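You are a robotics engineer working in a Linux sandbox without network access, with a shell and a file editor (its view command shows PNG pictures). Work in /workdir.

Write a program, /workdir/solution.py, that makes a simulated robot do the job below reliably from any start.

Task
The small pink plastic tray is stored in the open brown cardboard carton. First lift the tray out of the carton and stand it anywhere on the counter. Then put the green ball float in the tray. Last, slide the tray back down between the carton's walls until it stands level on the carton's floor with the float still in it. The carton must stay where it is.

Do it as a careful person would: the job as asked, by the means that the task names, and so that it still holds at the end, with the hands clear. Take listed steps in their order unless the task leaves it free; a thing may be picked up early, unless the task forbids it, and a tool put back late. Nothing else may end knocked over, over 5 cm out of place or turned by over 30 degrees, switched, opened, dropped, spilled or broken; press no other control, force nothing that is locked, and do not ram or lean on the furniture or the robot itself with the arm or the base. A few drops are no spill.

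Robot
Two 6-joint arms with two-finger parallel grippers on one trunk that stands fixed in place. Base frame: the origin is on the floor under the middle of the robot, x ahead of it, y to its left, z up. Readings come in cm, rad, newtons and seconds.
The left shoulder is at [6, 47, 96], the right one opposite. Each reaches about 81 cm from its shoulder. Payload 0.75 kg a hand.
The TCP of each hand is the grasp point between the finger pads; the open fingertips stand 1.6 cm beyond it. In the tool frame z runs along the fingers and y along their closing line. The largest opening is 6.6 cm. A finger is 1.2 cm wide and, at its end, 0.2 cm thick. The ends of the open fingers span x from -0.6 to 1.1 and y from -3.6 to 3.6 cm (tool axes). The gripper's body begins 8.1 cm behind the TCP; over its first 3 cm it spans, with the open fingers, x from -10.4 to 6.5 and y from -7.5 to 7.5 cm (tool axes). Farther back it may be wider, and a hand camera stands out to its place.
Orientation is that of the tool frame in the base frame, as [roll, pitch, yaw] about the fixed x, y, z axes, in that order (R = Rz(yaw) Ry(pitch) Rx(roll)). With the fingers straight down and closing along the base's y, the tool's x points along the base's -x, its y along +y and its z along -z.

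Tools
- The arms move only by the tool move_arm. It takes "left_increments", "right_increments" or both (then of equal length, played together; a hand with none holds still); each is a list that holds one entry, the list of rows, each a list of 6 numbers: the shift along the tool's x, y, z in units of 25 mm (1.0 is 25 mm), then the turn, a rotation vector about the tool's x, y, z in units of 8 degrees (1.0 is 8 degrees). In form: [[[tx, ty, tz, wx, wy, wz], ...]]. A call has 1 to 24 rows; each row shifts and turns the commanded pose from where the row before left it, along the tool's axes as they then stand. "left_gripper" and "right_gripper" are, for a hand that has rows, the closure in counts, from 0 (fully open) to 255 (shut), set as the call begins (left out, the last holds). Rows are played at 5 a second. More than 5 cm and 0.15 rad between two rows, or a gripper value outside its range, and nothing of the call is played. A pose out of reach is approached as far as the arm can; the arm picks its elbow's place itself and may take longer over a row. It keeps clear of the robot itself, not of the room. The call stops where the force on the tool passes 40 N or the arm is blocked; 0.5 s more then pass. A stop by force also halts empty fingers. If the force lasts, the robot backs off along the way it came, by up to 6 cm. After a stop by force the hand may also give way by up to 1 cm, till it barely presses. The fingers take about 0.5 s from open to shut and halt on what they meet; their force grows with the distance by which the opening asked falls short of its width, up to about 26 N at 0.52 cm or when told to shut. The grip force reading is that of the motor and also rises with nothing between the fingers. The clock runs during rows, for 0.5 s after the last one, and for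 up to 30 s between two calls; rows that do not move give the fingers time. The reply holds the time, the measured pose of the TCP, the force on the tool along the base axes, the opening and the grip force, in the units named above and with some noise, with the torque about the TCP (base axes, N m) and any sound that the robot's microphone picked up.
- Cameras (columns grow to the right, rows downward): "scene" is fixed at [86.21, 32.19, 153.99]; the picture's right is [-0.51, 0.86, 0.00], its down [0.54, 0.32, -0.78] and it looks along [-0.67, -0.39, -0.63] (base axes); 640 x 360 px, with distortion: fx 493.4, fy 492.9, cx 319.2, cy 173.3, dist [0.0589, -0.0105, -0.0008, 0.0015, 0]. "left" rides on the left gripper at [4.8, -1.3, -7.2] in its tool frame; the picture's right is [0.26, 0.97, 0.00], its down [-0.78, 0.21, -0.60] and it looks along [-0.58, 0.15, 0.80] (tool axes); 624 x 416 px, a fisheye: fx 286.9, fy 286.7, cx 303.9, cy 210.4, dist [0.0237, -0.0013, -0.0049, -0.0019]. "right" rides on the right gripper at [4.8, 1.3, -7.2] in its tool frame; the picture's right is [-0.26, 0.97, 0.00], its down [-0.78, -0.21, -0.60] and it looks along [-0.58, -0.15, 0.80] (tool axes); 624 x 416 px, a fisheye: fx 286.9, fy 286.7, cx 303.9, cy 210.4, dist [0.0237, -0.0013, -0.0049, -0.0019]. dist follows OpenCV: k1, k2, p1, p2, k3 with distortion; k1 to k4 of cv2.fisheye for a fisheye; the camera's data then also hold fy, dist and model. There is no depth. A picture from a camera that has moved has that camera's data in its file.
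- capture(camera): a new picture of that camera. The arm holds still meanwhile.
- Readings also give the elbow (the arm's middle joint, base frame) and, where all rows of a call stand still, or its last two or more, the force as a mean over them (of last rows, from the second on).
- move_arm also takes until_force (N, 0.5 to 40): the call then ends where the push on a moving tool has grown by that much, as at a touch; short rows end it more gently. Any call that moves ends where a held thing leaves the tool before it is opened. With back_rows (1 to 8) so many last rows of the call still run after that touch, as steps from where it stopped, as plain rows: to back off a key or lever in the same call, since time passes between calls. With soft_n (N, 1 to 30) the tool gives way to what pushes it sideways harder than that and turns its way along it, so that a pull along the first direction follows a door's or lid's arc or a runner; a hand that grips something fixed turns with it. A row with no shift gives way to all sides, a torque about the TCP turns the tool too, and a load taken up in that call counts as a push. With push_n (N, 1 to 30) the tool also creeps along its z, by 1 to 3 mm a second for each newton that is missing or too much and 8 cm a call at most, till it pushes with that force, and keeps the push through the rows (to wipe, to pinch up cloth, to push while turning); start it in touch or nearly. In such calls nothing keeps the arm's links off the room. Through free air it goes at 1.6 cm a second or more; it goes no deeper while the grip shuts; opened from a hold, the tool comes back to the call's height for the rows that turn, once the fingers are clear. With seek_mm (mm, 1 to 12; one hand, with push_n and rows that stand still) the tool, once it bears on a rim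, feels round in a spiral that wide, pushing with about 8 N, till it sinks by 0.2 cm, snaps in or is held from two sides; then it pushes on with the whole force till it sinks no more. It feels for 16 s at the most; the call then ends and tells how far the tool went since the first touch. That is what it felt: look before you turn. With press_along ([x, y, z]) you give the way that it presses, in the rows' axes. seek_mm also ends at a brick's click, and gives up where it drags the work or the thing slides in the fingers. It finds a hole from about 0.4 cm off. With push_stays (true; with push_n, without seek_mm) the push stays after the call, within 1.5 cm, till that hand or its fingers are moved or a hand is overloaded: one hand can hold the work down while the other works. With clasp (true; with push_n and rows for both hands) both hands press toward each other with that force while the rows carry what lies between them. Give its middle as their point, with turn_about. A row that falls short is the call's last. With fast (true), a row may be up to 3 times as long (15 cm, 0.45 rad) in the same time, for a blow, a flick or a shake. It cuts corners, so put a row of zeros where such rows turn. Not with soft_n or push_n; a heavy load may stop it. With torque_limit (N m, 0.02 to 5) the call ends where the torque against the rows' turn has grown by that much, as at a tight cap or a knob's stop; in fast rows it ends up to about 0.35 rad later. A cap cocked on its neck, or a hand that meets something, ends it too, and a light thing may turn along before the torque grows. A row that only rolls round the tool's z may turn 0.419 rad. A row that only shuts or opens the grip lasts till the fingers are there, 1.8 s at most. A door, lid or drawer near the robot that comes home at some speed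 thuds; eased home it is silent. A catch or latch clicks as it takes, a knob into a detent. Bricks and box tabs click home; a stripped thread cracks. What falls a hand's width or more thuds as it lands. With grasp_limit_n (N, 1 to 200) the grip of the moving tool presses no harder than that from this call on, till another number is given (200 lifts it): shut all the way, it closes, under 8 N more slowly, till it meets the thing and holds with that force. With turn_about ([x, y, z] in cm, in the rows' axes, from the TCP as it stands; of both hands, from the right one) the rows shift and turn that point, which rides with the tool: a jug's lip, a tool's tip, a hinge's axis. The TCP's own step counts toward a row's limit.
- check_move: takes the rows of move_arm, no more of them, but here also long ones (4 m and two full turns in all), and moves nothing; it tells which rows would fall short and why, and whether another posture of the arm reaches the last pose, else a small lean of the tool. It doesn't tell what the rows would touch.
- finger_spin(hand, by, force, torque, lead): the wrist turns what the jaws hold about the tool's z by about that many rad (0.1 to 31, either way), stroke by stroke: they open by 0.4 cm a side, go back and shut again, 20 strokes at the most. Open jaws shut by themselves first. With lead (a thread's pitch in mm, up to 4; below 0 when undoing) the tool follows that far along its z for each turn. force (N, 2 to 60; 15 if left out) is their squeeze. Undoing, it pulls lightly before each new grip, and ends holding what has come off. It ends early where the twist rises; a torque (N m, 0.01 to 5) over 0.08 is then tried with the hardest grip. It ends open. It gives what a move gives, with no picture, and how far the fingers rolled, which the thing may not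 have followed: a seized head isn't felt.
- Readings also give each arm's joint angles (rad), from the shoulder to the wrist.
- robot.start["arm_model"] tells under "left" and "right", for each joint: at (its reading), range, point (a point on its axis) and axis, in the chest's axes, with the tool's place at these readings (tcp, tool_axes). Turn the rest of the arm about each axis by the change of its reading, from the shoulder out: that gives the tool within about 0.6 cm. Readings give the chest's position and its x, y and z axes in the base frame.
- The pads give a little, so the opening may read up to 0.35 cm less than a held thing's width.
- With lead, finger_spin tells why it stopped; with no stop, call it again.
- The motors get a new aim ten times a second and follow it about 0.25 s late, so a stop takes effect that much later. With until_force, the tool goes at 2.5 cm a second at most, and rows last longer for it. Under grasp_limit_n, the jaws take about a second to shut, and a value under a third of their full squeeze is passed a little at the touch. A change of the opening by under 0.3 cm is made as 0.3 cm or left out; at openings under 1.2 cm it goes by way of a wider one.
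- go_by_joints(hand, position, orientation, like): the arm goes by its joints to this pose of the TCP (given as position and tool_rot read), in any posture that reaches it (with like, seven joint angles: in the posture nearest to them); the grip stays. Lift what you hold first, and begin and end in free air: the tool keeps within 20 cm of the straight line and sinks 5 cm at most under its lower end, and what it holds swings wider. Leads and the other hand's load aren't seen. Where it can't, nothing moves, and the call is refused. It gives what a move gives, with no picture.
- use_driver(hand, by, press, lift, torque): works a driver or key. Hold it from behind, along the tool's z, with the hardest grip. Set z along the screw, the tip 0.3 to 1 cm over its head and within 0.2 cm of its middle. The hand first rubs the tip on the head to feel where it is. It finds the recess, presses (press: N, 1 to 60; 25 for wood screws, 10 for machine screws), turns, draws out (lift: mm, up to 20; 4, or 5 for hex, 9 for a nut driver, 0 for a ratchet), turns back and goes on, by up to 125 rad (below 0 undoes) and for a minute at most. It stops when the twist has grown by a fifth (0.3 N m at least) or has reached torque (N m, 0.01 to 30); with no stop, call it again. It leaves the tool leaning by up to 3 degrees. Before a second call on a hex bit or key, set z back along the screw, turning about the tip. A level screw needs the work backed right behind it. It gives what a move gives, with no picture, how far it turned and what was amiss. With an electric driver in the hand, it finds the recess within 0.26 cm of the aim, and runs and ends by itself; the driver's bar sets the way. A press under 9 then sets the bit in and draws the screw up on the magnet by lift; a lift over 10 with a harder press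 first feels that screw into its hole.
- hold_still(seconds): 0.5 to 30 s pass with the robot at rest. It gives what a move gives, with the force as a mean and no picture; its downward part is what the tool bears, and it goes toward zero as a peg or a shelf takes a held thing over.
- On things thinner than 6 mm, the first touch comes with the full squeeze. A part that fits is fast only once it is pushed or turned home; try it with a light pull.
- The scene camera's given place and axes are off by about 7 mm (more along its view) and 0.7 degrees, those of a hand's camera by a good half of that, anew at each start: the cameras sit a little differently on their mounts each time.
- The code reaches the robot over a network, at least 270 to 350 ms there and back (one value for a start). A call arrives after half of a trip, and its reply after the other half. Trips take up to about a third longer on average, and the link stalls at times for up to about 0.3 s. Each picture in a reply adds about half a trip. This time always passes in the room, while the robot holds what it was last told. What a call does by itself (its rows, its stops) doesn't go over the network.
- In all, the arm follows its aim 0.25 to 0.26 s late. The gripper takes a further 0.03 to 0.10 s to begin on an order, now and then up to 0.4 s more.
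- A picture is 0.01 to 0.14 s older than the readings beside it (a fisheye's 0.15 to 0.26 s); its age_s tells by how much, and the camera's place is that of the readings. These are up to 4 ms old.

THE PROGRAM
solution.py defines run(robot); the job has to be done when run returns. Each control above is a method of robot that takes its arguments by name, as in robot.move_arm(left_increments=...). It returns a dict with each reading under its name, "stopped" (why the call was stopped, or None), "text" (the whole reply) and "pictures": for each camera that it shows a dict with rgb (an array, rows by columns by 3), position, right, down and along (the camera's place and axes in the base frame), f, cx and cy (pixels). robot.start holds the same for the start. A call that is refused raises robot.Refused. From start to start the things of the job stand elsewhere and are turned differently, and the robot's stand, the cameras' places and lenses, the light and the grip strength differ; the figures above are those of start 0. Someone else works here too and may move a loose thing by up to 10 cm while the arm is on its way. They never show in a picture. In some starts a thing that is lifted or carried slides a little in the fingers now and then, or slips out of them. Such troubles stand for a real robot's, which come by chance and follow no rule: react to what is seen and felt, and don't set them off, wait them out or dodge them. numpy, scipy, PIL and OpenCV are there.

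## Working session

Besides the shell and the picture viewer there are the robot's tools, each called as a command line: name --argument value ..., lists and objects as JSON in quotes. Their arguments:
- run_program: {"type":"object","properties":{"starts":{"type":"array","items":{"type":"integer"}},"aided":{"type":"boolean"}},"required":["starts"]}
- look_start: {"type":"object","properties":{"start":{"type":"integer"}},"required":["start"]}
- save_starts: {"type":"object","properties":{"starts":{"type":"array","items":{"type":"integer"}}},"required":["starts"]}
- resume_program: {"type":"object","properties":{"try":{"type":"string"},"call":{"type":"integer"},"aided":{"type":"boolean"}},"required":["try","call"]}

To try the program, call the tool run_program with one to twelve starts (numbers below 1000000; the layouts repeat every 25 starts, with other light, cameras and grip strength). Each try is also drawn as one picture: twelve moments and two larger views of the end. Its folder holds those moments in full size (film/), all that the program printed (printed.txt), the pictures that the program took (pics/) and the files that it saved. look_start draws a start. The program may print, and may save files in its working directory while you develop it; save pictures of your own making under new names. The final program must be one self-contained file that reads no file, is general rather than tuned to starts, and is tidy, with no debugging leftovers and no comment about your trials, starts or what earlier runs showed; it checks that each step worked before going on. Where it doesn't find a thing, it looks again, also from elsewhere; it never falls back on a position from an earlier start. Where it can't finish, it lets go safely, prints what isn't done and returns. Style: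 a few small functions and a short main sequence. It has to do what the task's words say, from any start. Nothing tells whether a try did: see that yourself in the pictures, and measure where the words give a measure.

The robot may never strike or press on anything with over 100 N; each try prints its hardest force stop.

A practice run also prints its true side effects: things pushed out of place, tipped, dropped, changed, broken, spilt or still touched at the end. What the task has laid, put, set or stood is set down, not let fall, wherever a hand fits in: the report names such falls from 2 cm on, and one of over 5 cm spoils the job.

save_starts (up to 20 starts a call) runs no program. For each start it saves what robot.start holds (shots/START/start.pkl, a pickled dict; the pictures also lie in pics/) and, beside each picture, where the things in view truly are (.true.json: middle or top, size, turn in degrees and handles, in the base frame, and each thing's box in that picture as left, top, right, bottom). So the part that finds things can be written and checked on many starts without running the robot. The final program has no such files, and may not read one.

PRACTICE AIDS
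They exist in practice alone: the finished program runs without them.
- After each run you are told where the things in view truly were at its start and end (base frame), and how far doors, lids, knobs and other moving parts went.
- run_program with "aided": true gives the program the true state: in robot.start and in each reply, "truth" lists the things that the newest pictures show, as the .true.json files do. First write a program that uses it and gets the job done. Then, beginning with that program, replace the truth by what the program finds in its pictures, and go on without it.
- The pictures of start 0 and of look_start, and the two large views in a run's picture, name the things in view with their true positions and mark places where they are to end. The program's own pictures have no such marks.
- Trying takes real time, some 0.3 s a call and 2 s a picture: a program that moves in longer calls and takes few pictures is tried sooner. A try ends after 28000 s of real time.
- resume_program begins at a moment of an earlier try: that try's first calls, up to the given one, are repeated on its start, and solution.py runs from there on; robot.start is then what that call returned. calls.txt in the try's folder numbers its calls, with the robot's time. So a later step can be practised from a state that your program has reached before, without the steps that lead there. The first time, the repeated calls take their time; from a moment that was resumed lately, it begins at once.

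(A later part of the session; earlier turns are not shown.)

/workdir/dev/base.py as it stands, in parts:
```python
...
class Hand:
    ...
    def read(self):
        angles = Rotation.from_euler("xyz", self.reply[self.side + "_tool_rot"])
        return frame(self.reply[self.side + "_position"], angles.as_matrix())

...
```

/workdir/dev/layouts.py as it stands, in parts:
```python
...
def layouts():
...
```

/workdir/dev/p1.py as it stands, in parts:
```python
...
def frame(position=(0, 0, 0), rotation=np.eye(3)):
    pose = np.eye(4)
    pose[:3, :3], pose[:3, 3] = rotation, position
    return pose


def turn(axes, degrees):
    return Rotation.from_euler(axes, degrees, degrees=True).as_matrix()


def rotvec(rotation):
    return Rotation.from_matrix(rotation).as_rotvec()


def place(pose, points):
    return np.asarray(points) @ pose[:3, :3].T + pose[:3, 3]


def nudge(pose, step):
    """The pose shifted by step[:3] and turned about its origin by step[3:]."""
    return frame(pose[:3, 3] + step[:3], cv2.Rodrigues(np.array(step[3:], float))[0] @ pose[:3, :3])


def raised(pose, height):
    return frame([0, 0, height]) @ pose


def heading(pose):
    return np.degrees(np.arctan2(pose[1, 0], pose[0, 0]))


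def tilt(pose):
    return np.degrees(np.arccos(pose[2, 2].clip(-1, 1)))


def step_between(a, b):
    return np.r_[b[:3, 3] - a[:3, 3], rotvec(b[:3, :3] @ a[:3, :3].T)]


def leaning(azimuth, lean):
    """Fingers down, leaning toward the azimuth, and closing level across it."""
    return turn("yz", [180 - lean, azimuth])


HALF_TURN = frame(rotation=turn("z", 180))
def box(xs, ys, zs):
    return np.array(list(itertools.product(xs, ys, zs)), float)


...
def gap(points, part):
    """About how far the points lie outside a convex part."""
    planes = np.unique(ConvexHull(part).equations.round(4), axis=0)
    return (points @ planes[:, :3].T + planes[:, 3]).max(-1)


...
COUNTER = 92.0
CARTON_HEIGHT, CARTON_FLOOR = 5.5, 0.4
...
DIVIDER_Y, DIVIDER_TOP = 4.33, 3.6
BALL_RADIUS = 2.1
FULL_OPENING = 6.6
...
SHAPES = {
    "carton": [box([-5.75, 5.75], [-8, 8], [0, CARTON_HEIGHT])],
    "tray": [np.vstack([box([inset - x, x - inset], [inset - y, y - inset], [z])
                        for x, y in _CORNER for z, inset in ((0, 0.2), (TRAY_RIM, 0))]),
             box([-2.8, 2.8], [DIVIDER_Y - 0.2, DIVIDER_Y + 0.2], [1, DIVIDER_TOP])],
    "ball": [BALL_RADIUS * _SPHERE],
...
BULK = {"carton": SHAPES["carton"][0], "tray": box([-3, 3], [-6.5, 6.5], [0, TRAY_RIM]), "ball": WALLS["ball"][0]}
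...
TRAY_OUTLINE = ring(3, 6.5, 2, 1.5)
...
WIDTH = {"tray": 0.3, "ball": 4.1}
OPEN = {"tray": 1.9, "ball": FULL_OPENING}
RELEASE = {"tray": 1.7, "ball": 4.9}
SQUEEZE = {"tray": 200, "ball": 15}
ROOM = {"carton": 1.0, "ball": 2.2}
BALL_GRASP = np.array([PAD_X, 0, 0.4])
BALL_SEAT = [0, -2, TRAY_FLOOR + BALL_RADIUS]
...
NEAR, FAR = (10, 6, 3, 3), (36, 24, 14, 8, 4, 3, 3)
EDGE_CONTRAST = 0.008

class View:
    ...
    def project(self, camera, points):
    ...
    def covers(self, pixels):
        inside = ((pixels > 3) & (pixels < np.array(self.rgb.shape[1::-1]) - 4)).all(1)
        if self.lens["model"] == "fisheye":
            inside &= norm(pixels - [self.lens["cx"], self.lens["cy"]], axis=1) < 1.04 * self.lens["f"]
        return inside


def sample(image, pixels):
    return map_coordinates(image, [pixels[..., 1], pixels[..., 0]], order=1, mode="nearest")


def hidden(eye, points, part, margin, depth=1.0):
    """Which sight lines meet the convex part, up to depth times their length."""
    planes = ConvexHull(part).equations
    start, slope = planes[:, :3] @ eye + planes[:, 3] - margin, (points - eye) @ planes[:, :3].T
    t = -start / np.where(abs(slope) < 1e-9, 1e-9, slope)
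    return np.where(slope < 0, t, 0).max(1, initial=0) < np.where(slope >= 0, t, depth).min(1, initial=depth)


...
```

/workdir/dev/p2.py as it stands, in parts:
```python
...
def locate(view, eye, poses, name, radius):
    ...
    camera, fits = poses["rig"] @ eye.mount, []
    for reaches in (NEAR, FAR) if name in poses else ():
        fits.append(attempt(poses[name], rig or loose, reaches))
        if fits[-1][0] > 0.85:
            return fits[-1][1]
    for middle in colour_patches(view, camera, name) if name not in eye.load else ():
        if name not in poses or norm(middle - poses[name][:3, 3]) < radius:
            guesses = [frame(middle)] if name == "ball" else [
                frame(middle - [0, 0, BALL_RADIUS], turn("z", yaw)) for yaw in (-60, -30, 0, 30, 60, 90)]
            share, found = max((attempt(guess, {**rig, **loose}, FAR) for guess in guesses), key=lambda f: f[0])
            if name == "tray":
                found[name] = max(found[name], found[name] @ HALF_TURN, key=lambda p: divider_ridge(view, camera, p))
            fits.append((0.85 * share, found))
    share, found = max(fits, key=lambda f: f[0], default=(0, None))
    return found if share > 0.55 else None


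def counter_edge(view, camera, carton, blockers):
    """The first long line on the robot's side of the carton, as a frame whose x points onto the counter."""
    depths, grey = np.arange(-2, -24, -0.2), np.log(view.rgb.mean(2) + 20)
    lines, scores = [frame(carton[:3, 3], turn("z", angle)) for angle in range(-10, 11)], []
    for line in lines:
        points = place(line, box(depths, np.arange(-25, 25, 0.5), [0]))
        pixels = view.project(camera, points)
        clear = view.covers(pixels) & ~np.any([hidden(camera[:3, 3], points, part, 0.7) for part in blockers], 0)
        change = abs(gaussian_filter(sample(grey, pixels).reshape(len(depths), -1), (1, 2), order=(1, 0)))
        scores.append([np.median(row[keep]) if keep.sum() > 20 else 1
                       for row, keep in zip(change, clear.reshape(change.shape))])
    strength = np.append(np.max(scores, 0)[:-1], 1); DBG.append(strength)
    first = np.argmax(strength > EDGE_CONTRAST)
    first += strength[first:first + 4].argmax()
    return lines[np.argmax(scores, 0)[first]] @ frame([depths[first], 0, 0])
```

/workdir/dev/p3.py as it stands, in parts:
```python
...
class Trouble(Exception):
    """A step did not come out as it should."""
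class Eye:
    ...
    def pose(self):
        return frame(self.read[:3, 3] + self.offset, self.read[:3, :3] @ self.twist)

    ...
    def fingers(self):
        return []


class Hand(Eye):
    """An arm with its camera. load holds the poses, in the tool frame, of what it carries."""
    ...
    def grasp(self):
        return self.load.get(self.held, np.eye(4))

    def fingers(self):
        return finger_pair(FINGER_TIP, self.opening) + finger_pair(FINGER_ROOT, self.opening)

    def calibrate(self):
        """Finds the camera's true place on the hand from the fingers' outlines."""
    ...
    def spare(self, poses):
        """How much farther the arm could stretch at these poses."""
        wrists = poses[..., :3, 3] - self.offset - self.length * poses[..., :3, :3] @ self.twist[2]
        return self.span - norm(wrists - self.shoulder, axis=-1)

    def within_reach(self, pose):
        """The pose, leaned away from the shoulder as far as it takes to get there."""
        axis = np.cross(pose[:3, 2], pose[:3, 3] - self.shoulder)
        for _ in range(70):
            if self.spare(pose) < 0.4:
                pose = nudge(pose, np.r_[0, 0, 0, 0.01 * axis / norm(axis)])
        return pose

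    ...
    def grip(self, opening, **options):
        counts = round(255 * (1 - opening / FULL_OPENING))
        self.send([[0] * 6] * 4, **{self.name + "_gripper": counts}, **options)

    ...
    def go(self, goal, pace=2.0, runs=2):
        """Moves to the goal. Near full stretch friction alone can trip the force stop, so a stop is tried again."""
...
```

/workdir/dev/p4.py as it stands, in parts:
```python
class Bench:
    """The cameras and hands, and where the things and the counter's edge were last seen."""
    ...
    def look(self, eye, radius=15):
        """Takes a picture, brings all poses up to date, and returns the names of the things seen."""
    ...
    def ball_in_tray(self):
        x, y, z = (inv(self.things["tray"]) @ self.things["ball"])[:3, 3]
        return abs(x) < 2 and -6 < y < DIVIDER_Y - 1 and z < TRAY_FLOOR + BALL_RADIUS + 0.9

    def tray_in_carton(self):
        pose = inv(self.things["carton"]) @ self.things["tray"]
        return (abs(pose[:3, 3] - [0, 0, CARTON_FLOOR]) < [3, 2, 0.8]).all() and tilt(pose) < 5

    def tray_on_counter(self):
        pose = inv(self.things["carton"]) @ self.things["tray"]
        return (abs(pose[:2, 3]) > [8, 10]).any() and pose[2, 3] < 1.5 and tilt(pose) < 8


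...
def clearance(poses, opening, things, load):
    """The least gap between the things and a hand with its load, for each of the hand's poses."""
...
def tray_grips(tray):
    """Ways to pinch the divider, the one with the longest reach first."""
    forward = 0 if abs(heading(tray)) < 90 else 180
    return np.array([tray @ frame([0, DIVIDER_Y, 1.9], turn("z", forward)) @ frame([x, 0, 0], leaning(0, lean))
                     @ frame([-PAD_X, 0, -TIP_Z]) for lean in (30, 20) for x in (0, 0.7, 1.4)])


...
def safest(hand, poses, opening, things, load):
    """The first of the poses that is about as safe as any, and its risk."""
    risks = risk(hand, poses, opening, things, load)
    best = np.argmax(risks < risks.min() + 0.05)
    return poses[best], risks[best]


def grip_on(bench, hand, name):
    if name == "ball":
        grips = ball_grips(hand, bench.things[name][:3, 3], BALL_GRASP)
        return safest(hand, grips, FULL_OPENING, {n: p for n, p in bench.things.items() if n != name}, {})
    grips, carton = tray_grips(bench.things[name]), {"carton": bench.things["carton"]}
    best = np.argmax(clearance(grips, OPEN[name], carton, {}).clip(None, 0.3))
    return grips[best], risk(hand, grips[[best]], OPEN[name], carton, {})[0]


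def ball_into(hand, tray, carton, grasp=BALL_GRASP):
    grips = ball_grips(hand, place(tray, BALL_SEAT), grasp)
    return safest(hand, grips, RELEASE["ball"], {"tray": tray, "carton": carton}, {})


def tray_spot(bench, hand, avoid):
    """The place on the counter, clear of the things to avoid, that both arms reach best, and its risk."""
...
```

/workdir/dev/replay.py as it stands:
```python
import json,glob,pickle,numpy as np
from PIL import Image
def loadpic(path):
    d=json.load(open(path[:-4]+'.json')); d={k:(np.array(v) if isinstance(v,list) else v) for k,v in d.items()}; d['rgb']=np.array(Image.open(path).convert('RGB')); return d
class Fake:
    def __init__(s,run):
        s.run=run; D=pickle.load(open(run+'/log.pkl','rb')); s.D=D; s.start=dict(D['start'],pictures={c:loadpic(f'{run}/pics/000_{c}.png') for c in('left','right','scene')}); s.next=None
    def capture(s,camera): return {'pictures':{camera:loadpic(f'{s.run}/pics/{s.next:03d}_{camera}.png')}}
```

View /tmp/a.png

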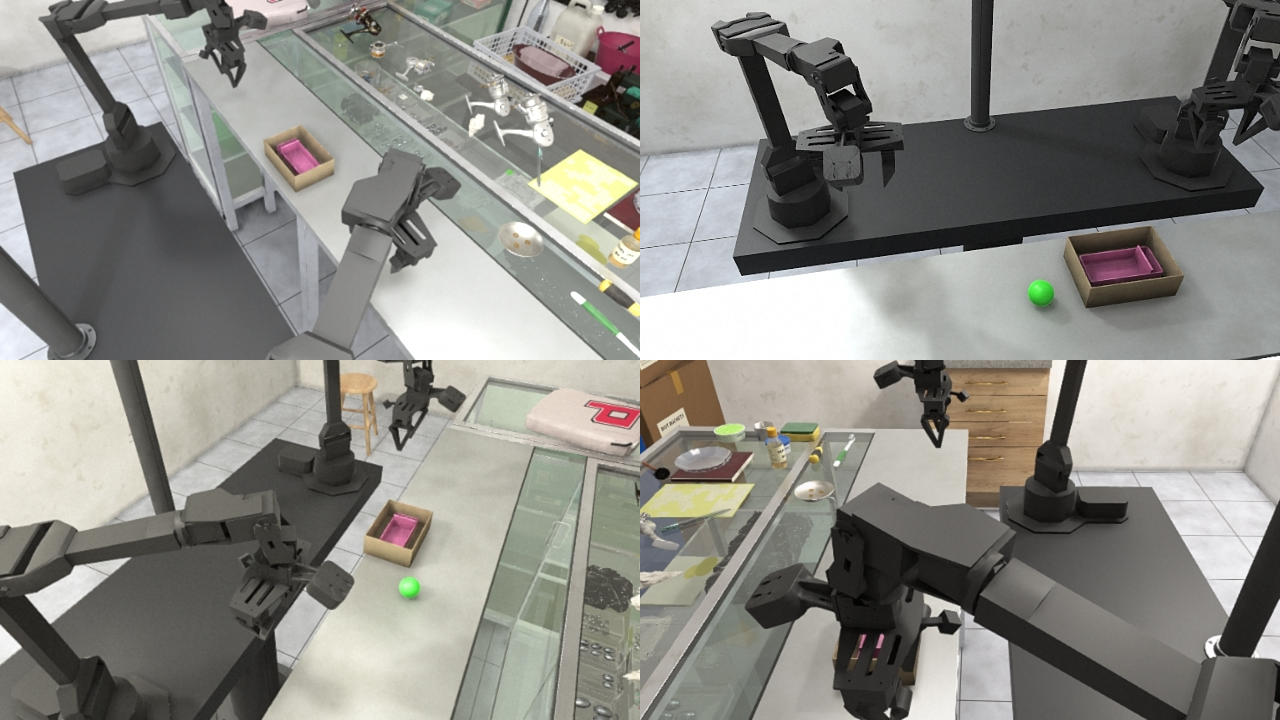

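```bash
cd /workdir/dev; python - <<'E'
s=open('p2.py').read()
s=s[:s.index("def counter_edge")]+'''def counter_edge(view, camera, carton, blockers):
    """The first long line on the robot's side of the carton, as a frame whose x points onto the counter."""
    depths, grey = np.arange(-2, -24, -0.2), np.log(view.rgb.mean(2) + 20)
    lines, scores = [frame(carton[:3, 3], turn("z", angle)) for angle in range(-10, 11)], []
    for line in lines:
        points = place(line, box(depths, np.arange(-25, 25, 0.5), [0]))
        pixels = view.project(camera, points)
        change = abs(gaussian_filter(sample(grey, pixels).reshape(len(depths), -1), (1, 2), order=(1, 0)))
        change[~view.covers(pixels).reshape(change.shape)] = 1
        clear = ~np.any([hidden(camera[:3, 3], points, part, 0.2) for part in blockers], 0).reshape(change.shape)
        scores.append([np.median(row[keep]) if keep.sum() > 25 else 0 for row, keep in zip(change, clear)])
    first = np.argmax(np.append(np.max(scores, 0)[:-1], 1) > EDGE_CONTRAST)
    return lines[np.argmax(np.sum(np.array(scores)[:, first:first + 3], 1))] @ frame([depths[first], 0, 0])
'''
s=s.replace("frame(middle - [0, 0, BALL_RADIUS], turn","frame([*middle[:2], COUNTER + (name == \"tray\") * CARTON_FLOOR / 2], turn")
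open('p2.py','w').write(s)
E
sed -i 's/EDGE_CONTRAST = 0.008/EDGE_CONTRAST = 0.035/' p1.py
cat > t_look.py <<'E'
import time
for f in ('p1','p2','p3','p4'): exec(open(f+'.py').read())
from replay import *; from layouts import layouts
np.set_printoptions(precision=2,suppress=True,linewidth=220); LY=layouts()
for i in range(12):
    r=Fake(f'../runs/005_start{i}'); B=Bench(r); E,c,b=LY[i]; N=[int(p.split('/')[-1][:3]) for p in sorted(glob.glob(r.run+'/pics/*.png'))][3:]
    r.next=N[0]; B.right.calibrate(); r.next=N[1]; B.left.calibrate(); t=time.time()
    r.next=0; s1=B.look(B.scene,99); t1=time.time()-t; T=dict(B.things); r.next=N[3]; s2=B.look(B.left); t2=time.time()-t-t1
    e=counter_edge(B.view,B.left.pose@B.left.mount,B.things['carton'],[place(B.left.pose,f) for f in B.left.fingers()]+[place(B.things['carton'],BULK['carton'])])
    C=inv(B.things['carton'])
    print(i,len(s1),sorted(s2),'carton',B.things['carton'][:2,3]-c,'%.1f'%heading(B.things['carton']),'tray',(C@T['tray'])[:3,3],(C@B.things['tray'])[:3,3],np.degrees(rotvec((C@B.things['tray'])[:3,:3])).round(1),'ball',(C@B.things['ball'])[:2,3]-b+c,'edge %.1f %.1f'%((C@e)[0,3]-E+c[0],heading(C@e)),'t %.1f %.1f %.1f'%(t1,t2,time.time()-t-t1-t2))
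E
python t_look.py
cat > t_plan.py <<'E'
import time
for f in ('p1','p2','p3','p4'): exec(open(f+'.py').read())
from replay import *; from layouts import layouts
np.set_printoptions(precision=1,suppress=True,linewidth=220); LY=layouts()
B=Bench(Fake('../runs/005_start0'))
for i,(E,c,b) in enumerate(LY):
    B.things={'carton':frame([*c,92]),'tray':frame([*c,92.4]),'ball':frame([*b,94.1])}; B.edge=frame([E-.4,c[1],92]); out=[]
    for avoid in (('carton','ball'),('carton',)):
        t=time.time(); s,r=tray_spot(B,B.left,avoid); g=tray_grips(s)[0]; p,rr=ball_into(B.right,s,B.things['carton']); rim=place(s,TRAY_OUTLINE)
        out.append(f"| {r:.2f} {s[:2,3]} yaw {heading(s):.0f} edge {rim[:,0].min()-E+.4:.1f} gap {gap(rim,place(B.things['carton'],BULK['carton'])).min():.1f} L {B.left.spare(g):.1f} R {B.right.spare(p):.1f} az {np.degrees(np.arctan2(p[1,2],p[0,2])):.0f} lean {180-tilt(p):.0f} cl {clearance(p[None],4.9,{'tray':s,'carton':B.things['carton']},{})[0]:.1f} t{time.time()-t:.1f}")
    p,r=grip_on(B,B.right,'ball'); g,r2=grip_on(B,B.left,'tray')
    print(i,c,*out,'| ball %.2f %.0f tray %.2f %.1f %.0f'%(r,180-tilt(p),r2,(g-tray_grips(B.things['tray'])[0])[0,3],180-tilt(g)))
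E
python t_plan.py
```

```text
0 3 ['carton', 'tray'] carton [0.54 0.02] 0.3 tray [ 0.01 -0.15  0.31] [-0.13 -0.05  0.57] [ 0.1 -0.1 -0. ] ball [-0.2  -0.38] edge 1.3 -9.3 t 0.5 0.2 0.4
1 3 ['carton', 'tray'] carton [-1.18 -1.77] -0.6 tray [-0.13 -0.26  0.24] [-0.09 -0.05  0.49] [-0.3 -0.5 -0.3] ball [-0.01 -0.42] edge 12.4 -0.4 t 0.7 0.2 0.4
2 3 ['carton', 'tray'] carton [-0.66  0.48] -0.0 tray [-0.49  0.16  0.16] [-0.19 -0.09  0.6 ] [ 0.2 -0.2 -0.1] ball [ 0.14 -0.36] edge 11.4 0.0 t 0.4 0.2 0.3
3 3 ['carton', 'tray'] carton [0.56 0.62] -0.5 tray [-0.03 -0.04  0.5 ] [-0.18 -0.06  0.58] [0.2 0.2 0.3] ball [ 0.03 -0.27] edge 11.8 0.5 t 0.6 0.3 0.4
4 3 ['carton', 'tray'] carton [0.58 0.07] -0.4 tray [0.17 0.3  0.15] [0.2  0.02 0.2 ] [-0.3 -0.  -0.4] ball [ 0.15 -0.29] edge -0.4 -0.6 t 0.6 0.2 0.3
5 3 ['carton', 'tray'] carton [-2.29  1.5 ] -0.6 tray [-0.21  0.17  0.23] [ 0.13 -0.01  0.3 ] [-0.1 -0.2 -0.3] ball [ 0.08 -0.33] edge -0.6 -0.4 t 0.4 0.2 0.3
6 3 ['carton', 'tray'] carton [-2.03  0.93] -0.5 tray [-0.23  0.2   0.24] [-0.2  -0.04  0.65] [ 0.1  0.1 -0.4] ball [ 0.09 -0.33] edge 2.4 -0.5 t 0.4 0.2 0.3
7 3 ['carton', 'tray'] carton [-0.3   0.54] 0.6 tray [-0.25  0.22  0.2 ] [0.18 0.   0.25] [-0.2 -0.3 -0.2] ball [-0.01 -0.26] edge -0.4 -0.6 t 0.4 0.2 0.3
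8 3 ['carton', 'tray'] carton [-1.44 -0.24] 0.1 tray [-0.25  0.35  0.14] [0.22 0.04 0.21] [-0.3 -0.2 -0.4] ball [ 0.25 -0.32] edge 1.7 -10.1 t 0.5 0.2 0.3
9 3 ['carton', 'tray'] carton [-1.39  1.56] 0.9 tray [-0.24  0.46  0.12] [-0.09 -0.07  0.54] [ 0.1  0.  -0.2] ball [ 0.01 -0.35] edge -0.1 0.1 t 0.4 0.2 0.3
10 3 ['carton', 'tray'] carton [ 1.11 -0.89] -0.0 tray [ 0.12 -0.46  0.14] [ 0.15 -0.03  0.21] [-0.3 -0.6 -0.4] ball [ 0.15 -0.63] edge -0.2 0.0 t 0.7 0.2 0.3
11 3 ['carton', 'tray'] carton [ 1.01 -0.53] -0.6 tray [-0.15  0.26  0.2 ] [-0.   -0.06  0.44] [-1.  -0.1 -0.8] ball [ 0.02 -0.3 ] edge 1.5 -9.4 t 0.4 0.2 0.3
0 [45.9, 12.0] | 0.67 [42.6 -5. ] yaw 0 edge 2.5 gap 2.5 L 3.7 R 9.5 az -2 lean 30 cl 0.6 t2.8 | 0.65 [42.6 -5. ] yaw 0 edge 2.5 gap 2.5 L 3.7 R 9.5 az -2 lean 30 cl 0.6 t1.3 | ball 0.03 38 tray 0.21 0.3 20
1 [45.9, 7.0] | 0.24 [33.6 -3. ] yaw 0 edge 3.5 gap 3.5 L 9.0 R 9.7 az -8 lean 20 cl 0.9 t4.5 | 0.24 [33.6 -3. ] yaw 0 edge 3.5 gap 3.5 L 9.0 R 9.7 az -8 lean 20 cl 0.9 t3.6 | ball 0.02 30 tray 0.25 0.3 20
2 [49.9, 12.0] | 0.35 [38.6 -0.5] yaw 10 edge 2.4 gap 3.0 L 7.9 R 8.4 az 4 lean 30 cl 0.8 t5.3 | 0.35 [38.6 -0.5] yaw 10 edge 2.4 gap 3.0 L 7.9 R 8.4 az 4 lean 30 cl 0.8 t3.6 | ball 0.06 45 tray 0.24 0.3 20
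3 [50.3, 2.0] | 0.36 [37.1 -1.5] yaw 0 edge 2.0 gap 4.4 L 9.1 R 6.6 az -11 lean 20 cl 0.9 t5.1 | 0.36 [37.1 -1.5] yaw 0 edge 2.0 gap 4.4 L 9.1 R 6.6 az -11 lean 20 cl 0.9 t3.6 | ball 0.03 30 tray 0.64 0.3 20
4 [40.1, 12.0] | 0.46 [39.1 -6.5] yaw -10 edge 2.9 gap 3.6 L 5.1 R 10.7 az -15 lean 30 cl 0.7 t3.0 | 0.45 [39.1 -6.5] yaw -10 edge 2.9 gap 3.6 L 5.1 R 10.7 az -15 lean 30 cl 0.7 t1.5 | ball 0.04 30 tray 0.20 0.3 20
5 [42.9, 12.0] | 2.21 [56.1  3.5] yaw 10 edge 14.9 gap 3.4 L 1.6 R 1.8 az 20 lean 45 cl 0.1 t4.4 | 0.66 [42.6 -5.5] yaw 0 edge 2.5 gap 3.0 L 3.3 R 9.9 az -3 lean 30 cl 0.6 t1.2 | ball 0.03 38 tray 0.20 0.3 20
6 [45.9, 12.0] | 2.77 [57.6  1.5] yaw 0 edge 17.5 gap 3.0 L 0.1 R 0.6 az 6 lean 45 cl 0.2 t5.0 | 0.65 [42.6 -5. ] yaw 0 edge 2.5 gap 2.5 L 3.7 R 9.5 az -2 lean 30 cl 0.6 t1.4 | ball 0.03 38 tray 0.21 0.3 20
7 [42.1, 12.0] | 0.65 [36.6 -5.5] yaw 0 edge 1.5 gap 3.0 L 5.8 R 11.4 az 2 lean 20 cl 0.6 t2.2 | 0.44 [39.1 -6. ] yaw -10 edge 2.9 gap 3.1 L 5.5 R 10.3 az -15 lean 30 cl 0.7 t1.9 | ball 0.05 30 tray 0.20 0.3 20
8 [44.1, 12.0] | 0.65 [42.6 -5. ] yaw 0 edge 2.5 gap 2.5 L 3.7 R 9.5 az -2 lean 30 cl 0.6 t2.1 | 0.65 [42.6 -5.5] yaw 0 edge 2.5 gap 3.0 L 3.3 R 9.9 az -3 lean 30 cl 0.6 t1.2 | ball 0.05 45 tray 0.21 0.3 20
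9 [37.0, 17.0] | 0.56 [36.6 -1. ] yaw 0 edge 1.5 gap 3.5 L 9.7 R 6.5 az -10 lean 20 cl 0.9 t1.5 | 0.36 [38.6 -1. ] yaw 10 edge 2.4 gap 3.1 L 7.5 R 8.8 az 3 lean 30 cl 0.8 t2.2 | ball 0.05 38 tray 0.20 0.3 20
10 [38.9, 7.0] | 0.58 [ 33.1 -10.5] yaw -10 edge 1.9 gap 2.6 L 3.8 R 15.7 az -13 lean 20 cl 0.8 t2.7 | 0.58 [ 33.1 -10.5] yaw -10 edge 1.9 gap 2.6 L 3.8 R 15.7 az -13 lean 20 cl 0.8 t1.9 | ball 0.01 30 tray 0.21 0.3 20
11 [44.5, 7.0] | 3.20 [56.6  0.5] yaw 0 edge 16.5 gap 3.4 L 0.1 R -0.7 az 18 lean 30 cl 0.1 t4.7 | 1.39 [ 43.1 -10.5] yaw -10 edge 1.9 gap 2.6 L -0.1 R 9.5 az -22 lean 20 cl 0.8 t2.6 | ball 0.02 30 tray 0.24 0.3 20
12 [46.9, 7.0] | 1.32 [ 43.1 -10. ] yaw -10 edge 1.9 gap 2.1 L 0.4 R 9.2 az -21 lean 20 cl 0.8 t2.1 | 1.32 [ 43.1 -10. ] yaw -10 edge 1.9 gap 2.1 L 0.4 R 9.2 az -21 lean 20 cl 0.8 t0.4 | ball 0.05 38 tray 0.26 0.3 20
13 [44.0, 12.0] | 0.44 [39.1 -6. ] yaw -10 edge 2.9 gap 3.1 L 5.5 R 10.3 az -15 lean 30 cl 0.7 t2.0 | 0.44 [39.1 -6. ] yaw -10 edge 2.9 gap 3.1 L 5.5 R 10.3 az -15 lean 30 cl 0.7 t2.1 | ball 0.05 38 tray 0.21 0.3 20
14 [36.2, 12.0] | 1.35 [51.1  3.5] yaw 10 edge 14.9 gap 5.1 L 4.7 R 3.5 az 11 lean 45 cl 0.3 t4.6 | 0.68 [38.6 -5.5] yaw -10 edge 2.4 gap 2.6 L 6.2 R 10.3 az -14 lean 30 cl 0.7 t3.4 | ball 0.03 30 tray 0.20 0.3 20
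15 [37.2, 12.0] | 1.34 [51.1  3.5] yaw 10 edge 14.9 gap 4.1 L 4.7 R 3.5 az 11 lean 45 cl 0.3 t5.1 | 0.46 [39.1 -6.5] yaw -10 edge 2.9 gap 3.6 L 5.1 R 10.7 az -15 lean 30 cl 0.7 t1.8 | ball 0.02 30 tray 0.20 0.3 20
16 [36.5, 17.0] | 0.58 [36.6 -2. ] yaw 0 edge 1.5 gap 4.5 L 8.8 R 7.3 az -10 lean 20 cl 0.9 t2.2 | 0.36 [39.1 -1. ] yaw 10 edge 2.9 gap 3.1 L 7.3 R 8.5 az 3 lean 30 cl 0.8 t2.1 | ball 0.06 38 tray 0.20 0.3 20
17 [48.0, 12.0] | 0.79 [41.6 -5. ] yaw 0 edge 1.5 gap 2.5 L 4.2 R 10.2 az -2 lean 30 cl 0.6 t1.4 | 0.64 [43.6 -5.5] yaw -10 edge 2.4 gap 2.6 L 3.9 R 7.2 az -18 lean 30 cl 0.7 t1.5 | ball 0.06 38 tray 0.22 0.3 20
18 [49.5, 12.0] | 0.36 [38.6 -0.5] yaw 10 edge 2.4 gap 2.6 L 7.9 R 8.4 az 4 lean 30 cl 0.8 t4.6 | 0.36 [38.6 -0.5] yaw 10 edge 2.4 gap 2.6 L 7.9 R 8.4 az 4 lean 30 cl 0.8 t3.5 | ball 0.09 38 tray 0.24 0.3 20
19 [46.4, 12.0] | 0.65 [42.6 -5. ] yaw 0 edge 2.5 gap 2.5 L 3.7 R 9.5 az -2 lean 30 cl 0.6 t2.6 | 0.65 [42.6 -5. ] yaw 0 edge 2.5 gap 2.5 L 3.7 R 9.5 az -2 lean 30 cl 0.6 t1.4 | ball 0.06 45 tray 0.22 0.3 20
20 [41.1, 12.0] | 2.03 [55.1  4.5] yaw 10 edge 13.9 gap 4.2 L 2.9 R 1.8 az 21 lean 45 cl 0.1 t4.6 | 0.66 [42.6 -5.5] yaw 0 edge 2.5 gap 3.0 L 3.3 R 9.9 az -3 lean 30 cl 0.6 t1.5 | ball 0.05 30 tray 0.20 0.3 20
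21 [45.9, 12.0] | 0.26 [33.6 -3. ] yaw 0 edge 3.5 gap 3.5 L 9.0 R 9.7 az -8 lean 20 cl 0.9 t5.1 | 0.26 [33.6 -3. ] yaw 0 edge 3.5 gap 3.5 L 9.0 R 9.7 az -8 lean 20 cl 0.9 t3.5 | ball 0.06 38 tray 0.21 0.3 20
22 [44.9, 7.0] | 3.38 [57.1  1. ] yaw -10 edge 15.9 gap 2.6 L 0.6 R -1.1 az 18 lean 30 cl 0.0 t5.6 | 1.39 [ 43.1 -10.5] yaw -10 edge 1.9 gap 2.6 L -0.1 R 9.5 az -22 lean 20 cl 0.8 t2.3 | ball 0.02 30 tray 0.24 0.3 20
23 [38.3, 7.0] | 1.37 [51.1  1. ] yaw 0 edge 16.0 gap 4.1 L 3.9 R 2.8 az 22 lean 30 cl 0.2 t5.0 | 1.37 [51.1  1. ] yaw 0 edge 16.0 gap 4.1 L 3.9 R 2.8 az 22 lean 30 cl 0.2 t3.4 | ball 0.00 30 tray 0.21 0.3 20
24 [48.8, 12.0] | 0.70 [42.1 -5. ] yaw 0 edge 2.0 gap 2.5 L 4.0 R 9.9 az -2 lean 30 cl 0.6 t2.3 | 0.64 [42.6 -5. ] yaw 0 edge 2.5 gap 2.5 L 3.7 R 9.5 az -2 lean 30 cl 0.6 t1.7 | ball 0.06 38 tray 0.23 0.3 20
```

```bash
cd /workdir/dev; cat > t_edge.py <<'E'
import time
for f in ('p1','p2','p3','p4'): exec(open(f+'.py').read())
from replay import *; from layouts import layouts
np.set_printoptions(precision=2,suppress=True,linewidth=220); LY=layouts()
def prof(view, camera, carton, blockers,q,n,m):
    depths, grey = np.arange(-2, -24, -0.2), np.log(view.rgb.mean(2) + 20)
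    lines, scores = [frame(carton[:3, 3], turn("z", angle)) for angle in range(-10, 11)], []
    for line in lines:
        points = place(line, box(depths, np.arange(-25, 25, 0.5), [0]))
        pixels = view.project(camera, points)
        change = abs(gaussian_filter(sample(grey, pixels).reshape(len(depths), -1), (1, 2), order=(1, 0)))
        change[~view.covers(pixels).reshape(change.shape)] = 1
        clear = ~np.any([hidden(camera[:3, 3], points, part, m if j==4 else .2) for j,part in enumerate(blockers)], 0).reshape(change.shape)
        scores.append([np.quantile(row[keep],q) if keep.sum() > n else 0 for row, keep in zip(change, clear)])
    return np.max(scores,0)
for i in range(12):
    r=Fake(f'../runs/005_start{i}'); B=Bench(r); E,c,b=LY[i]; N=[int(p.split('/')[-1][:3]) for p in sorted(glob.glob(r.run+'/pics/*.png'))][3:]
    r.next=N[1]; B.left.calibrate(); r.next=0; s1=B.look(B.scene,99); r.next=N[3]; s2=B.look(B.left); k=int((-2-(E-.4-c[0]))/.2); out=[]
    for q,n,m in ((.5,25,.2),(.5,25,1.5),(.3,25,.2),(.3,20,1.5),(.2,20,1.5),(.3,35,1)):
        p=1e3*prof(B.view,B.left.pose@B.left.mount,B.things['carton'],[place(B.left.pose,f) for f in B.left.fingers()]+[place(B.things['carton'],BULK['carton'])],q,n,m)
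        out.append('%3d/%3d'%(p[:k-4].max(),p[k-2:k+3].max()))
    print(i,*out)
T=frame([0,0,.4])
for lean in (25,30,33):
  for z in (1.9,2.1,2.3):
    print(lean,z,[clearance((T@frame([0,DIVIDER_Y,z],leaning(0,lean))@frame([-.29,0,-1.57]))[None],o,{'carton':np.eye(4)},{})[0].round(2) for o in (1.9,1.5,.3)])
E
python t_edge.py
```

```text
0  36/ 88  37/ 88  17/ 52  16/ 52  11/ 35  17/ 52
1 154/ 95   6/ 95 136/ 68   3/ 68   3/ 64   4/ 68
2 132/ 89  11/ 89  20/ 45   7/ 45   6/ 34  12/ 45
3 113/ 66  12/ 66  23/ 50   7/ 50   4/ 37  12/ 50
4  15/ 93   9/ 93   5/ 59   4/ 59   3/ 49   4/ 59
5  30/ 36  40/ 68  21/ 23  26/ 35  23/ 28   8/ 32
6 142/ 81  13/ 81 133/ 75  10/ 75   8/ 73  21/ 75
7   8/ 88   5/ 88   5/ 59   4/ 59   4/ 47   5/ 59
8  52/ 95  56/ 95  21/ 54  30/ 52  21/ 43  20/ 54
9  19/ 87  39/ 88   7/ 66  16/ 69  10/ 51   6/ 71
10   5/136   5/136   3/109   3/109   3/ 84   3/109
11  54/ 94  56/ 94  24/ 53  33/ 53  23/ 48  22/ 53
25 1.9 [np.float64(0.37), np.float64(0.37), np.float64(0.87)]
25 2.1 [np.float64(0.55), np.float64(0.55), np.float64(0.87)]
25 2.3 [np.float64(0.66), np.float64(0.74), np.float64(0.87)]
30 1.9 [np.float64(0.13), np.float64(0.27), np.float64(0.59)]
30 2.1 [np.float64(0.33), np.float64(0.33), np.float64(0.78)]
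30 2.3 [np.float64(0.51), np.float64(0.52), np.float64(0.87)]
33 1.9 [np.float64(0.07), np.float64(0.27), np.float64(0.27)]
33 2.1 [np.float64(0.08), np.float64(0.27), np.float64(0.46)]
33 2.3 [np.float64(0.27), np.float64(0.27), np.float64(0.65)]
```

```bash
cd /workdir/dev; python - <<'E'
s=open('p2.py').read()
s=s[:s.index("def counter_edge")]+'''def counter_edge(view, hand, carton):
    """The first long line on the robot's side of the carton, as a frame whose x points onto the counter."""
    camera, depths, grey = hand.pose @ hand.mount, np.arange(-2, -24, -0.2), np.log(view.rgb.mean(2) + 20)
    blockers = [place(hand.pose, part) for part in hand.fingers()] + [place(carton, 1.15 * BULK["carton"])]

    def contrast(line):
        points = place(line, box(depths, np.arange(-25, 25, 0.5), [0]))
        pixels = view.project(camera, points)
        change = abs(gaussian_filter(sample(grey, pixels).reshape(len(depths), -1), (1, 2), order=(1, 0)))
        change[~view.covers(pixels).reshape(change.shape)] = np.inf
        clear = ~np.any([hidden(camera[:3, 3], points, part, 0.2) for part in blockers], 0).reshape(change.shape)
        return np.array([np.sort(row[keep])[keep.sum() // 3] if keep.sum() > 30 else 0
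                         for row, keep in zip(change, clear)])

    lines = [frame(carton[:3, 3], turn("z", angle)) for angle in range(-12, 13)]
    line = max(lines, key=lambda line: np.nan_to_num(contrast(line), posinf=0).max())
    return line @ frame([depths[np.argmax(np.append(contrast(line)[:-1], 1) > EDGE_CONTRAST)], 0, 0])
'''
open('p2.py','w').write(s)
s=open('p4.py').read()
s=s.replace("frame([0, DIVIDER_Y, 1.9], turn","frame([0, DIVIDER_Y, 2.2], turn").replace(".clip(None, 0.3))",".clip(None, 0.15))")
s+='''

# ------------------------------------------------------------------- moves

def travel(bench, hand, goal):
    """Rises if need be, then crosses to the goal, or to above it, on the lowest way that clears everything."""
    for floor in np.arange(COUNTER, COUNTER + 30, 0.5):
        start, end = (raised(pose, max(0, floor - pose[2, 3])) for pose in (hand.pose, goal))
        way = np.array([nudge(start, share * step_between(start, end)) for share in np.linspace(0, 1, 25)])
        if clearance(way, hand.opening, bench.things, hand.load).min() > HEADROOM:
            break
    if start[2, 3] > hand.pose[2, 3] + 0.3:
        hand.go(start, pace=1.5)
    hand.go(end)


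def park(bench, hand):
    travel(bench, hand, hand.home)
    if not hand.calibrated:
        hand.calibrate()


def survey(bench):
    """Looks from one place after another until every thing has been seen."""
    missing = set(SHAPES) - bench.look(bench.scene, np.inf) - set(bench.right.load)
    for hand in bench.hands:
        if not hand.load:
            park(bench, hand)
    places = [pose[:2, 3] for name, pose in bench.things.items() if name in missing or name == "carton"]
    for x, y in places[::-1] + [(x, y) for x in (45, 60) for y in (-10, 10, -30, 30, -50, 50)]:
        hand = bench.right if y < 0 and not bench.right.load else bench.left
        view = frame([x - 8, y, COUNTER + 18], leaning(0, 0))
        if missing and hand.spare(view) > -12:
            travel(bench, hand, view)
            missing -= bench.look(hand, np.inf)
            park(bench, hand)
    if missing:
        raise Trouble(f"the {' and the '.join(sorted(missing))} cannot be found")


def approach(bench, hand, base, choose):
    """Brings the hand to the pose that choose() names, keeping it true to the base thing by looking.

    An empty hand comes in along its fingers, and a load straight down.
    """
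    for _ in range(4):
        goal, danger = choose()
        if danger > 6:
            raise Trouble(f"the {hand.name} hand has no room or reach at the {base}")
        way, legs = (np.array([0, 0, 1]), [2.5, 1.2, -0.3]) if hand.load else (-goal[:3, 2], [9, 3.5, 0])
        relation = inv(bench.things[base]) @ goal @ hand.grasp
        travel(bench, hand, frame(way * legs.pop(0)) @ goal)
        for tries in range(6):
            if base not in bench.look(hand) and base != "carton":
                raise Trouble(f"the {base} is not where it was")
            goal = bench.things[base] @ relation @ inv(hand.grasp)
            miss = step_between(hand.within_reach(goal), hand.pose)
            distance = miss[:3] @ way
            aside = norm(miss[:3] - distance * way) + 4 * norm(miss[3:5] * (distance > 5)) + 4 * abs(miss[5])
            if aside > 3:
                hand.go(frame(way * max(0, 6 - distance)) @ hand.pose)
                break
            if aside > 0.45 + 0.1 * tries:
                hand.go(frame(way * distance) @ goal)
                continue
            hand.go(frame(way * legs.pop(0)) @ goal, pace=1.0, runs=1 if hand.load and not legs else 2)
            if not legs:
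                return
    raise Trouble(f"the {hand.name} hand does not settle at the {base}")


def pick_up(bench, hand, name):
    hand.grip(OPEN[name])
    approach(bench, hand, name, lambda: grip_on(bench, hand, name))
    hand.grip(0, grasp_limit_n=SQUEEZE[name])
    if not 0.5 * WIDTH[name] < hand.opening < WIDTH[name] + 0.4:
        raise Trouble(f"the fingers missed the {name}")
    names = [name] + ["ball"] * int(name == "tray" and bench.ball_in_tray())
    hand.load, hand.origin = {n: inv(hand.pose) @ bench.things[n] for n in names}, hand.pose
    hand.go(raised(hand.pose, 2), pace=0.8, runs=1)
    bench.look(hand)


def let_go(bench, hand):
    """Opens, draws back along the fingers, and looks at what is left there."""
    name, opening = hand.held, RELEASE.get(hand.held, hand.opening + 1.3)
    bench.things.update({n: hand.pose @ pose for n, pose in hand.load.items()})
    hand.load = {}
    hand.grip(min(opening, FULL_OPENING))
    hand.go(hand.pose @ frame([0, 0, -7]), pace=1.2, runs=1)
    hand.grip(FULL_OPENING if name != "tray" else 4)
    return bench.look(hand)


# ------------------------------------------------------------------- steps

def best_hand(bench, name):
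    """The hand whose job the thing is, unless only the other reaches it."""
    usual, other = bench.hands if name == "ball" else bench.hands[::-1]
    return usual if other.load or grip_on(bench, usual, name)[1] < max(3, grip_on(bench, other, name)[1]) else other


def find_edge(bench):
    hand, carton = bench.left, bench.things["carton"]
    travel(bench, hand, frame([min(31, carton[0, 3] - 8), carton[1, 3] + 3, COUNTER + 18], leaning(0, 0)))
    if "carton" not in bench.look(hand):
        raise Trouble("the carton is not where it was")
    bench.edge = counter_edge(bench.view, hand, bench.things["carton"])


def take_ball_aside(bench, spot):
    """Takes the ball off the tray's spot, and keeps hold of it there on the counter."""
    hand, aside = bench.right, bench.things["ball"].copy()
    aside[1, 3] = spot[1, 3] - 24
    park(bench, bench.left)
    pick_up(bench, hand, "ball")
    goal = frame(aside[:3, 3], hand.pose[:3, :3]) @ frame(-hand.grasp[:3, 3])
    travel(bench, hand, raised(goal, 1))
    hand.go(goal, pace=0.8, runs=1)
    hand.origin = goal


def stand_tray(bench):
    if bench.edge is None:
        find_edge(bench)
    hand = best_hand(bench, "tray")
    spot, danger = tray_spot(bench, hand, ["carton"])
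    if not bench.right.load and not bench.ball_in_tray():
        clear_spot, clear_danger = tray_spot(bench, hand, ["carton", "ball"])
        if clear_danger < danger + 0.5 or hand is bench.right:
            spot = clear_spot
        else:
            take_ball_aside(bench, spot)
    pick_up(bench, hand, "tray")
    approach(bench, hand, "carton", lambda: (spot @ inv(hand.grasp), 0))
    if "tray" not in let_go(bench, hand) or not bench.tray_on_counter():
        raise Trouble("the tray does not stand on the counter")
    park(bench, hand)


def fill_tray(bench):
    hand = bench.right if bench.right.load else best_hand(bench, "ball")
    if not hand.load:
        pick_up(bench, hand, "ball")
    approach(bench, hand, "tray",
             lambda: ball_into(hand, bench.things["tray"], bench.things["carton"], hand.grasp[:3, 3]))
    if not let_go(bench, hand) >= {"tray", "ball"} or not bench.ball_in_tray():
        raise Trouble("the ball is not seen in the tray")
    park(bench, hand)


def return_tray(bench):
    hand = bench.left

    def seat():
        carton = bench.things["carton"]
        if abs(heading(inv(carton) @ bench.things["tray"])) > 90:
            carton = carton @ HALF_TURN
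        poses = np.array([carton @ frame([x, -0.1, CARTON_FLOOR]) @ inv(hand.grasp) for x in (0, 0.6, 1.2, -0.6)])
        return safest(hand, poses, RELEASE["tray"], bench.things, hand.load)

    pick_up(bench, hand, "tray")
    approach(bench, hand, "carton", seat)
    if let_go(bench, hand) != set(SHAPES) or not (bench.tray_in_carton() and bench.ball_in_tray()):
        raise Trouble("the tray is not seen level in the carton with the ball in it")
    park(bench, hand)


def tray_is_ready(bench):
    """Whether the tray stands on the counter where the ball can be put in."""
    return bench.tray_on_counter() and ball_into(bench.right, bench.things["tray"], bench.things["carton"])[1] < 3


def free_hands(bench):
    """Puts back whatever is still held, and takes the hands away from the things."""
    for hand in bench.hands[::-1]:
        try:
            if hand.load:
                travel(bench, hand, raised(hand.origin, 1))
                hand.go(hand.origin, pace=1.0, runs=1)
            if hand.pose[2, 3] < COUNTER + 12:
                let_go(bench, hand)
            park(bench, hand)
        except Trouble as trouble:
            print(f"While freeing the hands: {trouble}.")


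def run(robot):
    bench = Bench(robot)
    for _ in range(ROUNDS):
        try:
            survey(bench)
            if not bench.ball_in_tray():
                if not tray_is_ready(bench):
                    stand_tray(bench)
                fill_tray(bench)
            if best_hand(bench, "tray") is not bench.left:
                stand_tray(bench)
            return_tray(bench)
            print("Done: the tray stands in the carton with the ball in it.")
            return
        except Trouble as trouble:
            print(f"Trouble: {trouble}.")
            free_hands(bench)
    print("Not done: the tray is not back in the carton with the ball in it.")
'''
open('p4.py','w').write(s)
s=open('p1.py').read()
s=s.replace('OPEN = {"tray": 1.9,','OPEN = {"tray": 1.6,').replace('RELEASE = {"tray": 1.7','RELEASE = {"tray": 1.4').replace("EDGE_CONTRAST = 0.035","EDGE_CONTRAST = 0.02").replace("BALL_GRASP =","HEADROOM, ROUNDS = 1.4, 8\nBALL_GRASP =")
open('p1.py','w').write(s)
E
sed -i "s/e=counter_edge(.*/e=counter_edge(B.view,B.left,B.things['carton'])/" t_look.py; python t_look.py | sed 's/.*edge/edge/'
cat > harness.py <<'E'


# ---- development harness
import pickle as _pk, time as _tm, traceback as _tb, builtins as _bi
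np.set_printoptions(precision=2, suppress=True, linewidth=220)
_LOG, _LOOKS, _TRUTH, _OUT = [], [], {}, []
def _say(*a): _OUT.append(' '.join(str(x) for x in a))
def print(*a): _say('>>>', *a); _bi.print('[%d]' % len(_LOG), *a)
class _Spy:
    def __init__(s, r): s.r, s.start, s.Refused = r, r.start, r.Refused; s.note(r.start)
    def note(s, rep):
        if rep.get('truth'): _TRUTH.clear()
        for t in rep.get('truth') or []:
            _TRUTH[{'pink desk tray': 'tray', 'ball float': 'ball', 'open line carton': 'carton'}.get(t['name'], t['name'])] = t
    def __getattr__(s, n):
        def call(**k):
            rep = getattr(s.r, n)(**k); s.note(rep)
            _LOG.append((n, k, {a: b for a, b in rep.items() if a != 'pictures'}))
            if rep.get('stopped'): print('STOPPED', rep['stopped'][:110])
            extra = [l for l in rep['text'].split('\n') if not l.startswith(('time', 'left', 'right', 'chest', 'taken', 'stop'))]
            if extra: print('TEXT', extra)
            return rep
        return call
_run, _look, _go, _grip, _fit, _SH = run, Bench.look, Hand.go, Hand.grip, fit, []
def fit(*a):
    r = _fit(*a); _SH.append((a[4], r[1], r[2])); return r
def _look2(b, eye, radius=15):
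    before = dict(things=dict(b.things), offset=eye.offset, twist=eye.twist, mount=eye.mount, read_mount=eye.read_mount, load=dict(eye.load), opening=getattr(eye, 'opening', None), name=eye.name, radius=radius)
    _SH.clear(); seen = _look(b, eye, radius); _LOOKS.append(dict(call=len(_LOG), before=before, things=dict(b.things), rig=eye.pose, seen=seen, truth=dict(_TRUTH)))
    _say('[%d] look' % len(_LOG), eye.name, 'off', eye.offset, np.degrees(rotvec(eye.twist)).round(1), 'edge', None if b.edge is None else (inv(b.things['carton']) @ b.edge)[0, 3].round(1))
    for n in SHAPES:
        sh = [s[1:] for s in _SH if s[0] == n]; line = '      %-6s %s %s' % (n, 'seen' if n in seen else '----', sh[:2] + ([len(sh), max(sh[2:])] if sh[2:] else []))
        if n in seen and 'carton' in b.things:
            p = inv(b.things['carton']) @ b.things[n]; c = place(p, [0, 0, 1.8 * (n == 'tray')])
            if n == 'carton': line += ' %s %.1f' % (b.things[n][:3, 3], heading(b.things[n]))
            else: line += ' %s' % c + (' yaw %.1f tilt %.1f' % (heading(p), tilt(p)) if n == 'tray' else '')
            if n in eye.load: line += ' inhand %s %s' % (eye.load[n][:3, 3], np.degrees(rotvec(eye.load[n][:3, :3] @ (leaning(0, 30) if n == 'tray' else eye.load[n][:3, :3].T))).round(1))
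            if n != 'carton' and n in _TRUTH and _C: line += '  ERR %s' % (c - np.array(_TRUTH[n]['centre']) + _C[0]) + (' true yaw %s tilt %s' % (_TRUTH[n]['yaw'] + 90, _TRUTH[n]['tilt']) if n == 'tray' else '')
        if 'carton' in _TRUTH: _C[:] = [np.array([*_TRUTH['carton']['centre'][:2], 92])]
        _say(line)
    return seen
_C = []
def _go2(h, goal, pace=2.0, runs=2):
    n = len(_LOG)
    try: _go(h, goal, pace, runs)
    finally: _say('[%d] go %s x%d' % (len(_LOG), h.name, len(_LOG) - n), goal[:3, 3], 'az %.0f lean %.0f' % (np.degrees(np.arctan2(goal[1, 2], goal[0, 2])), 180 - tilt(goal)), 'err', (h.pose - goal)[:3, 3], 'spare %.1f' % h.spare(goal), 'open', h.opening)
def _grip2(h, o, **k):
    try: _grip(h, o, **k)
    finally: _say('[%d] grip' % len(_LOG), h.name, o, '->', h.opening)
Bench.look, Hand.go, Hand.grip = _look2, _go2, _grip2
def _wrap(n):
    f = globals()[n]
    def g(*a): _say('==', n, *[x for x in a if isinstance(x, str)]); return f(*a)
    globals()[n] = g
for _n in 'survey stand_tray fill_tray return_tray take_ball_aside free_hands pick_up let_go approach'.split(): _wrap(_n)
def run(robot):
    t0 = _tm.process_time()
    try: _run(_Spy(robot))
    except Exception: print(_tb.format_exc())
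    _say('cpu', round(_tm.process_time() - t0, 1)); open('trace.txt', 'w').write('\n'.join(_OUT) + '\n')
    _pk.dump(dict(start={k: v for k, v in robot.start.items() if k != 'pictures'}, log=_LOG, looks=_LOOKS), open('log.pkl', 'wb'))
E
cat p1.py p2.py p3.py p4.py > main.py; cat main.py harness.py > ../solution.py; wc -l main.py
```

```text
edge -13.6 7.7 t 0.4 0.2 0.4
edge -3.2 8.6 t 0.6 0.2 0.4
edge -0.6 1.0 t 0.4 0.2 0.4
edge -0.6 0.5 t 0.4 0.2 0.4
edge -7.2 10.4 t 0.5 0.2 0.4
edge -13.0 8.6 t 0.4 0.2 0.4
edge -0.6 5.5 t 0.4 0.2 0.4
edge -8.3 4.4 t 0.4 0.2 0.4
edge 2.1 9.9 t 0.5 0.2 0.4
edge -8.2 7.1 t 0.4 0.2 0.4
edge -4.7 5.0 t 0.8 0.2 0.4
edge -13.4 8.6 t 0.4 0.2 0.4
781 main.py
```

run_program --starts '[0,1]' --aided true

```text
start 0: the program did not end by itself; ended at 12 s after 8 calls; force stops 0; side effects: none; picture: runs/006_start0/film.png
truly, at the start (base frame, cm): pink desk tray middle [45.9, 12.0, 94.2], turned -90.0 degrees; glass counter top [81.5, 0.0, 92.0], turned -90.0 degrees; ball float middle [51.5, -6.8, 94.1], turned -26.0 degrees; line carton top [45.9, 12.0, 92.4], turned 0.0 degrees; open line carton middle [45.9, 12.0, 94.7], turned 0.0 degrees
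truly, at the end (base frame, cm): pink desk tray middle [45.9, 12.0, 94.2], turned -90.0 degrees; glass counter top [81.5, 0.0, 92.0], turned -90.0 degrees; ball float middle [51.5, -6.8, 94.1], turned -26.0 degrees; line carton top [45.9, 12.0, 92.4], turned 0.0 degrees; open line carton middle [45.9, 12.0, 94.7], turned 0.0 degrees

start 1: the program ran to its end; ended at 138 s after 80 calls; force stops 0; side effects: none; picture: runs/006_start1/film.png
truly, at the start (base frame, cm): pink desk tray middle [45.9, 7.0, 94.2], turned -90.0 degrees; glass counter top [71.5, -5.0, 92.0], turned -90.0 degrees; ball float middle [48.5, -10.7, 94.1], turned 127.0 degrees; line carton top [45.9, 7.0, 92.4], turned 0.0 degrees; open line carton middle [45.9, 7.0, 94.7], turned 0.0 degrees
truly, at the end (base frame, cm): pink desk tray middle [46.0, 6.8, 94.2], turned -90.0 degrees; glass counter top [71.5, -5.0, 92.0], turned -90.0 degrees; ball float middle [46.3, 4.9, 94.9], turned 80.0 degrees; line carton top [45.9, 7.0, 92.4], turned 0.0 degrees; open line carton middle [45.9, 7.0, 94.7], turned 0.0 degrees; steel washer dish middle [63.0, -40.0, 92.7], turned -90.0 degrees
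truly, parts that move: big reel bail turns from 0 (shut) to 140 (open) degrees: -0 at the start, -0 to -0 on the way, -0 at the end; small reel bail turns from 0 (shut) to 140 (open) degrees: -0 at the start, -0 to -0 on the way, -0 at the end
[80] Done: the tray stands in the carton with the ball in it.
```

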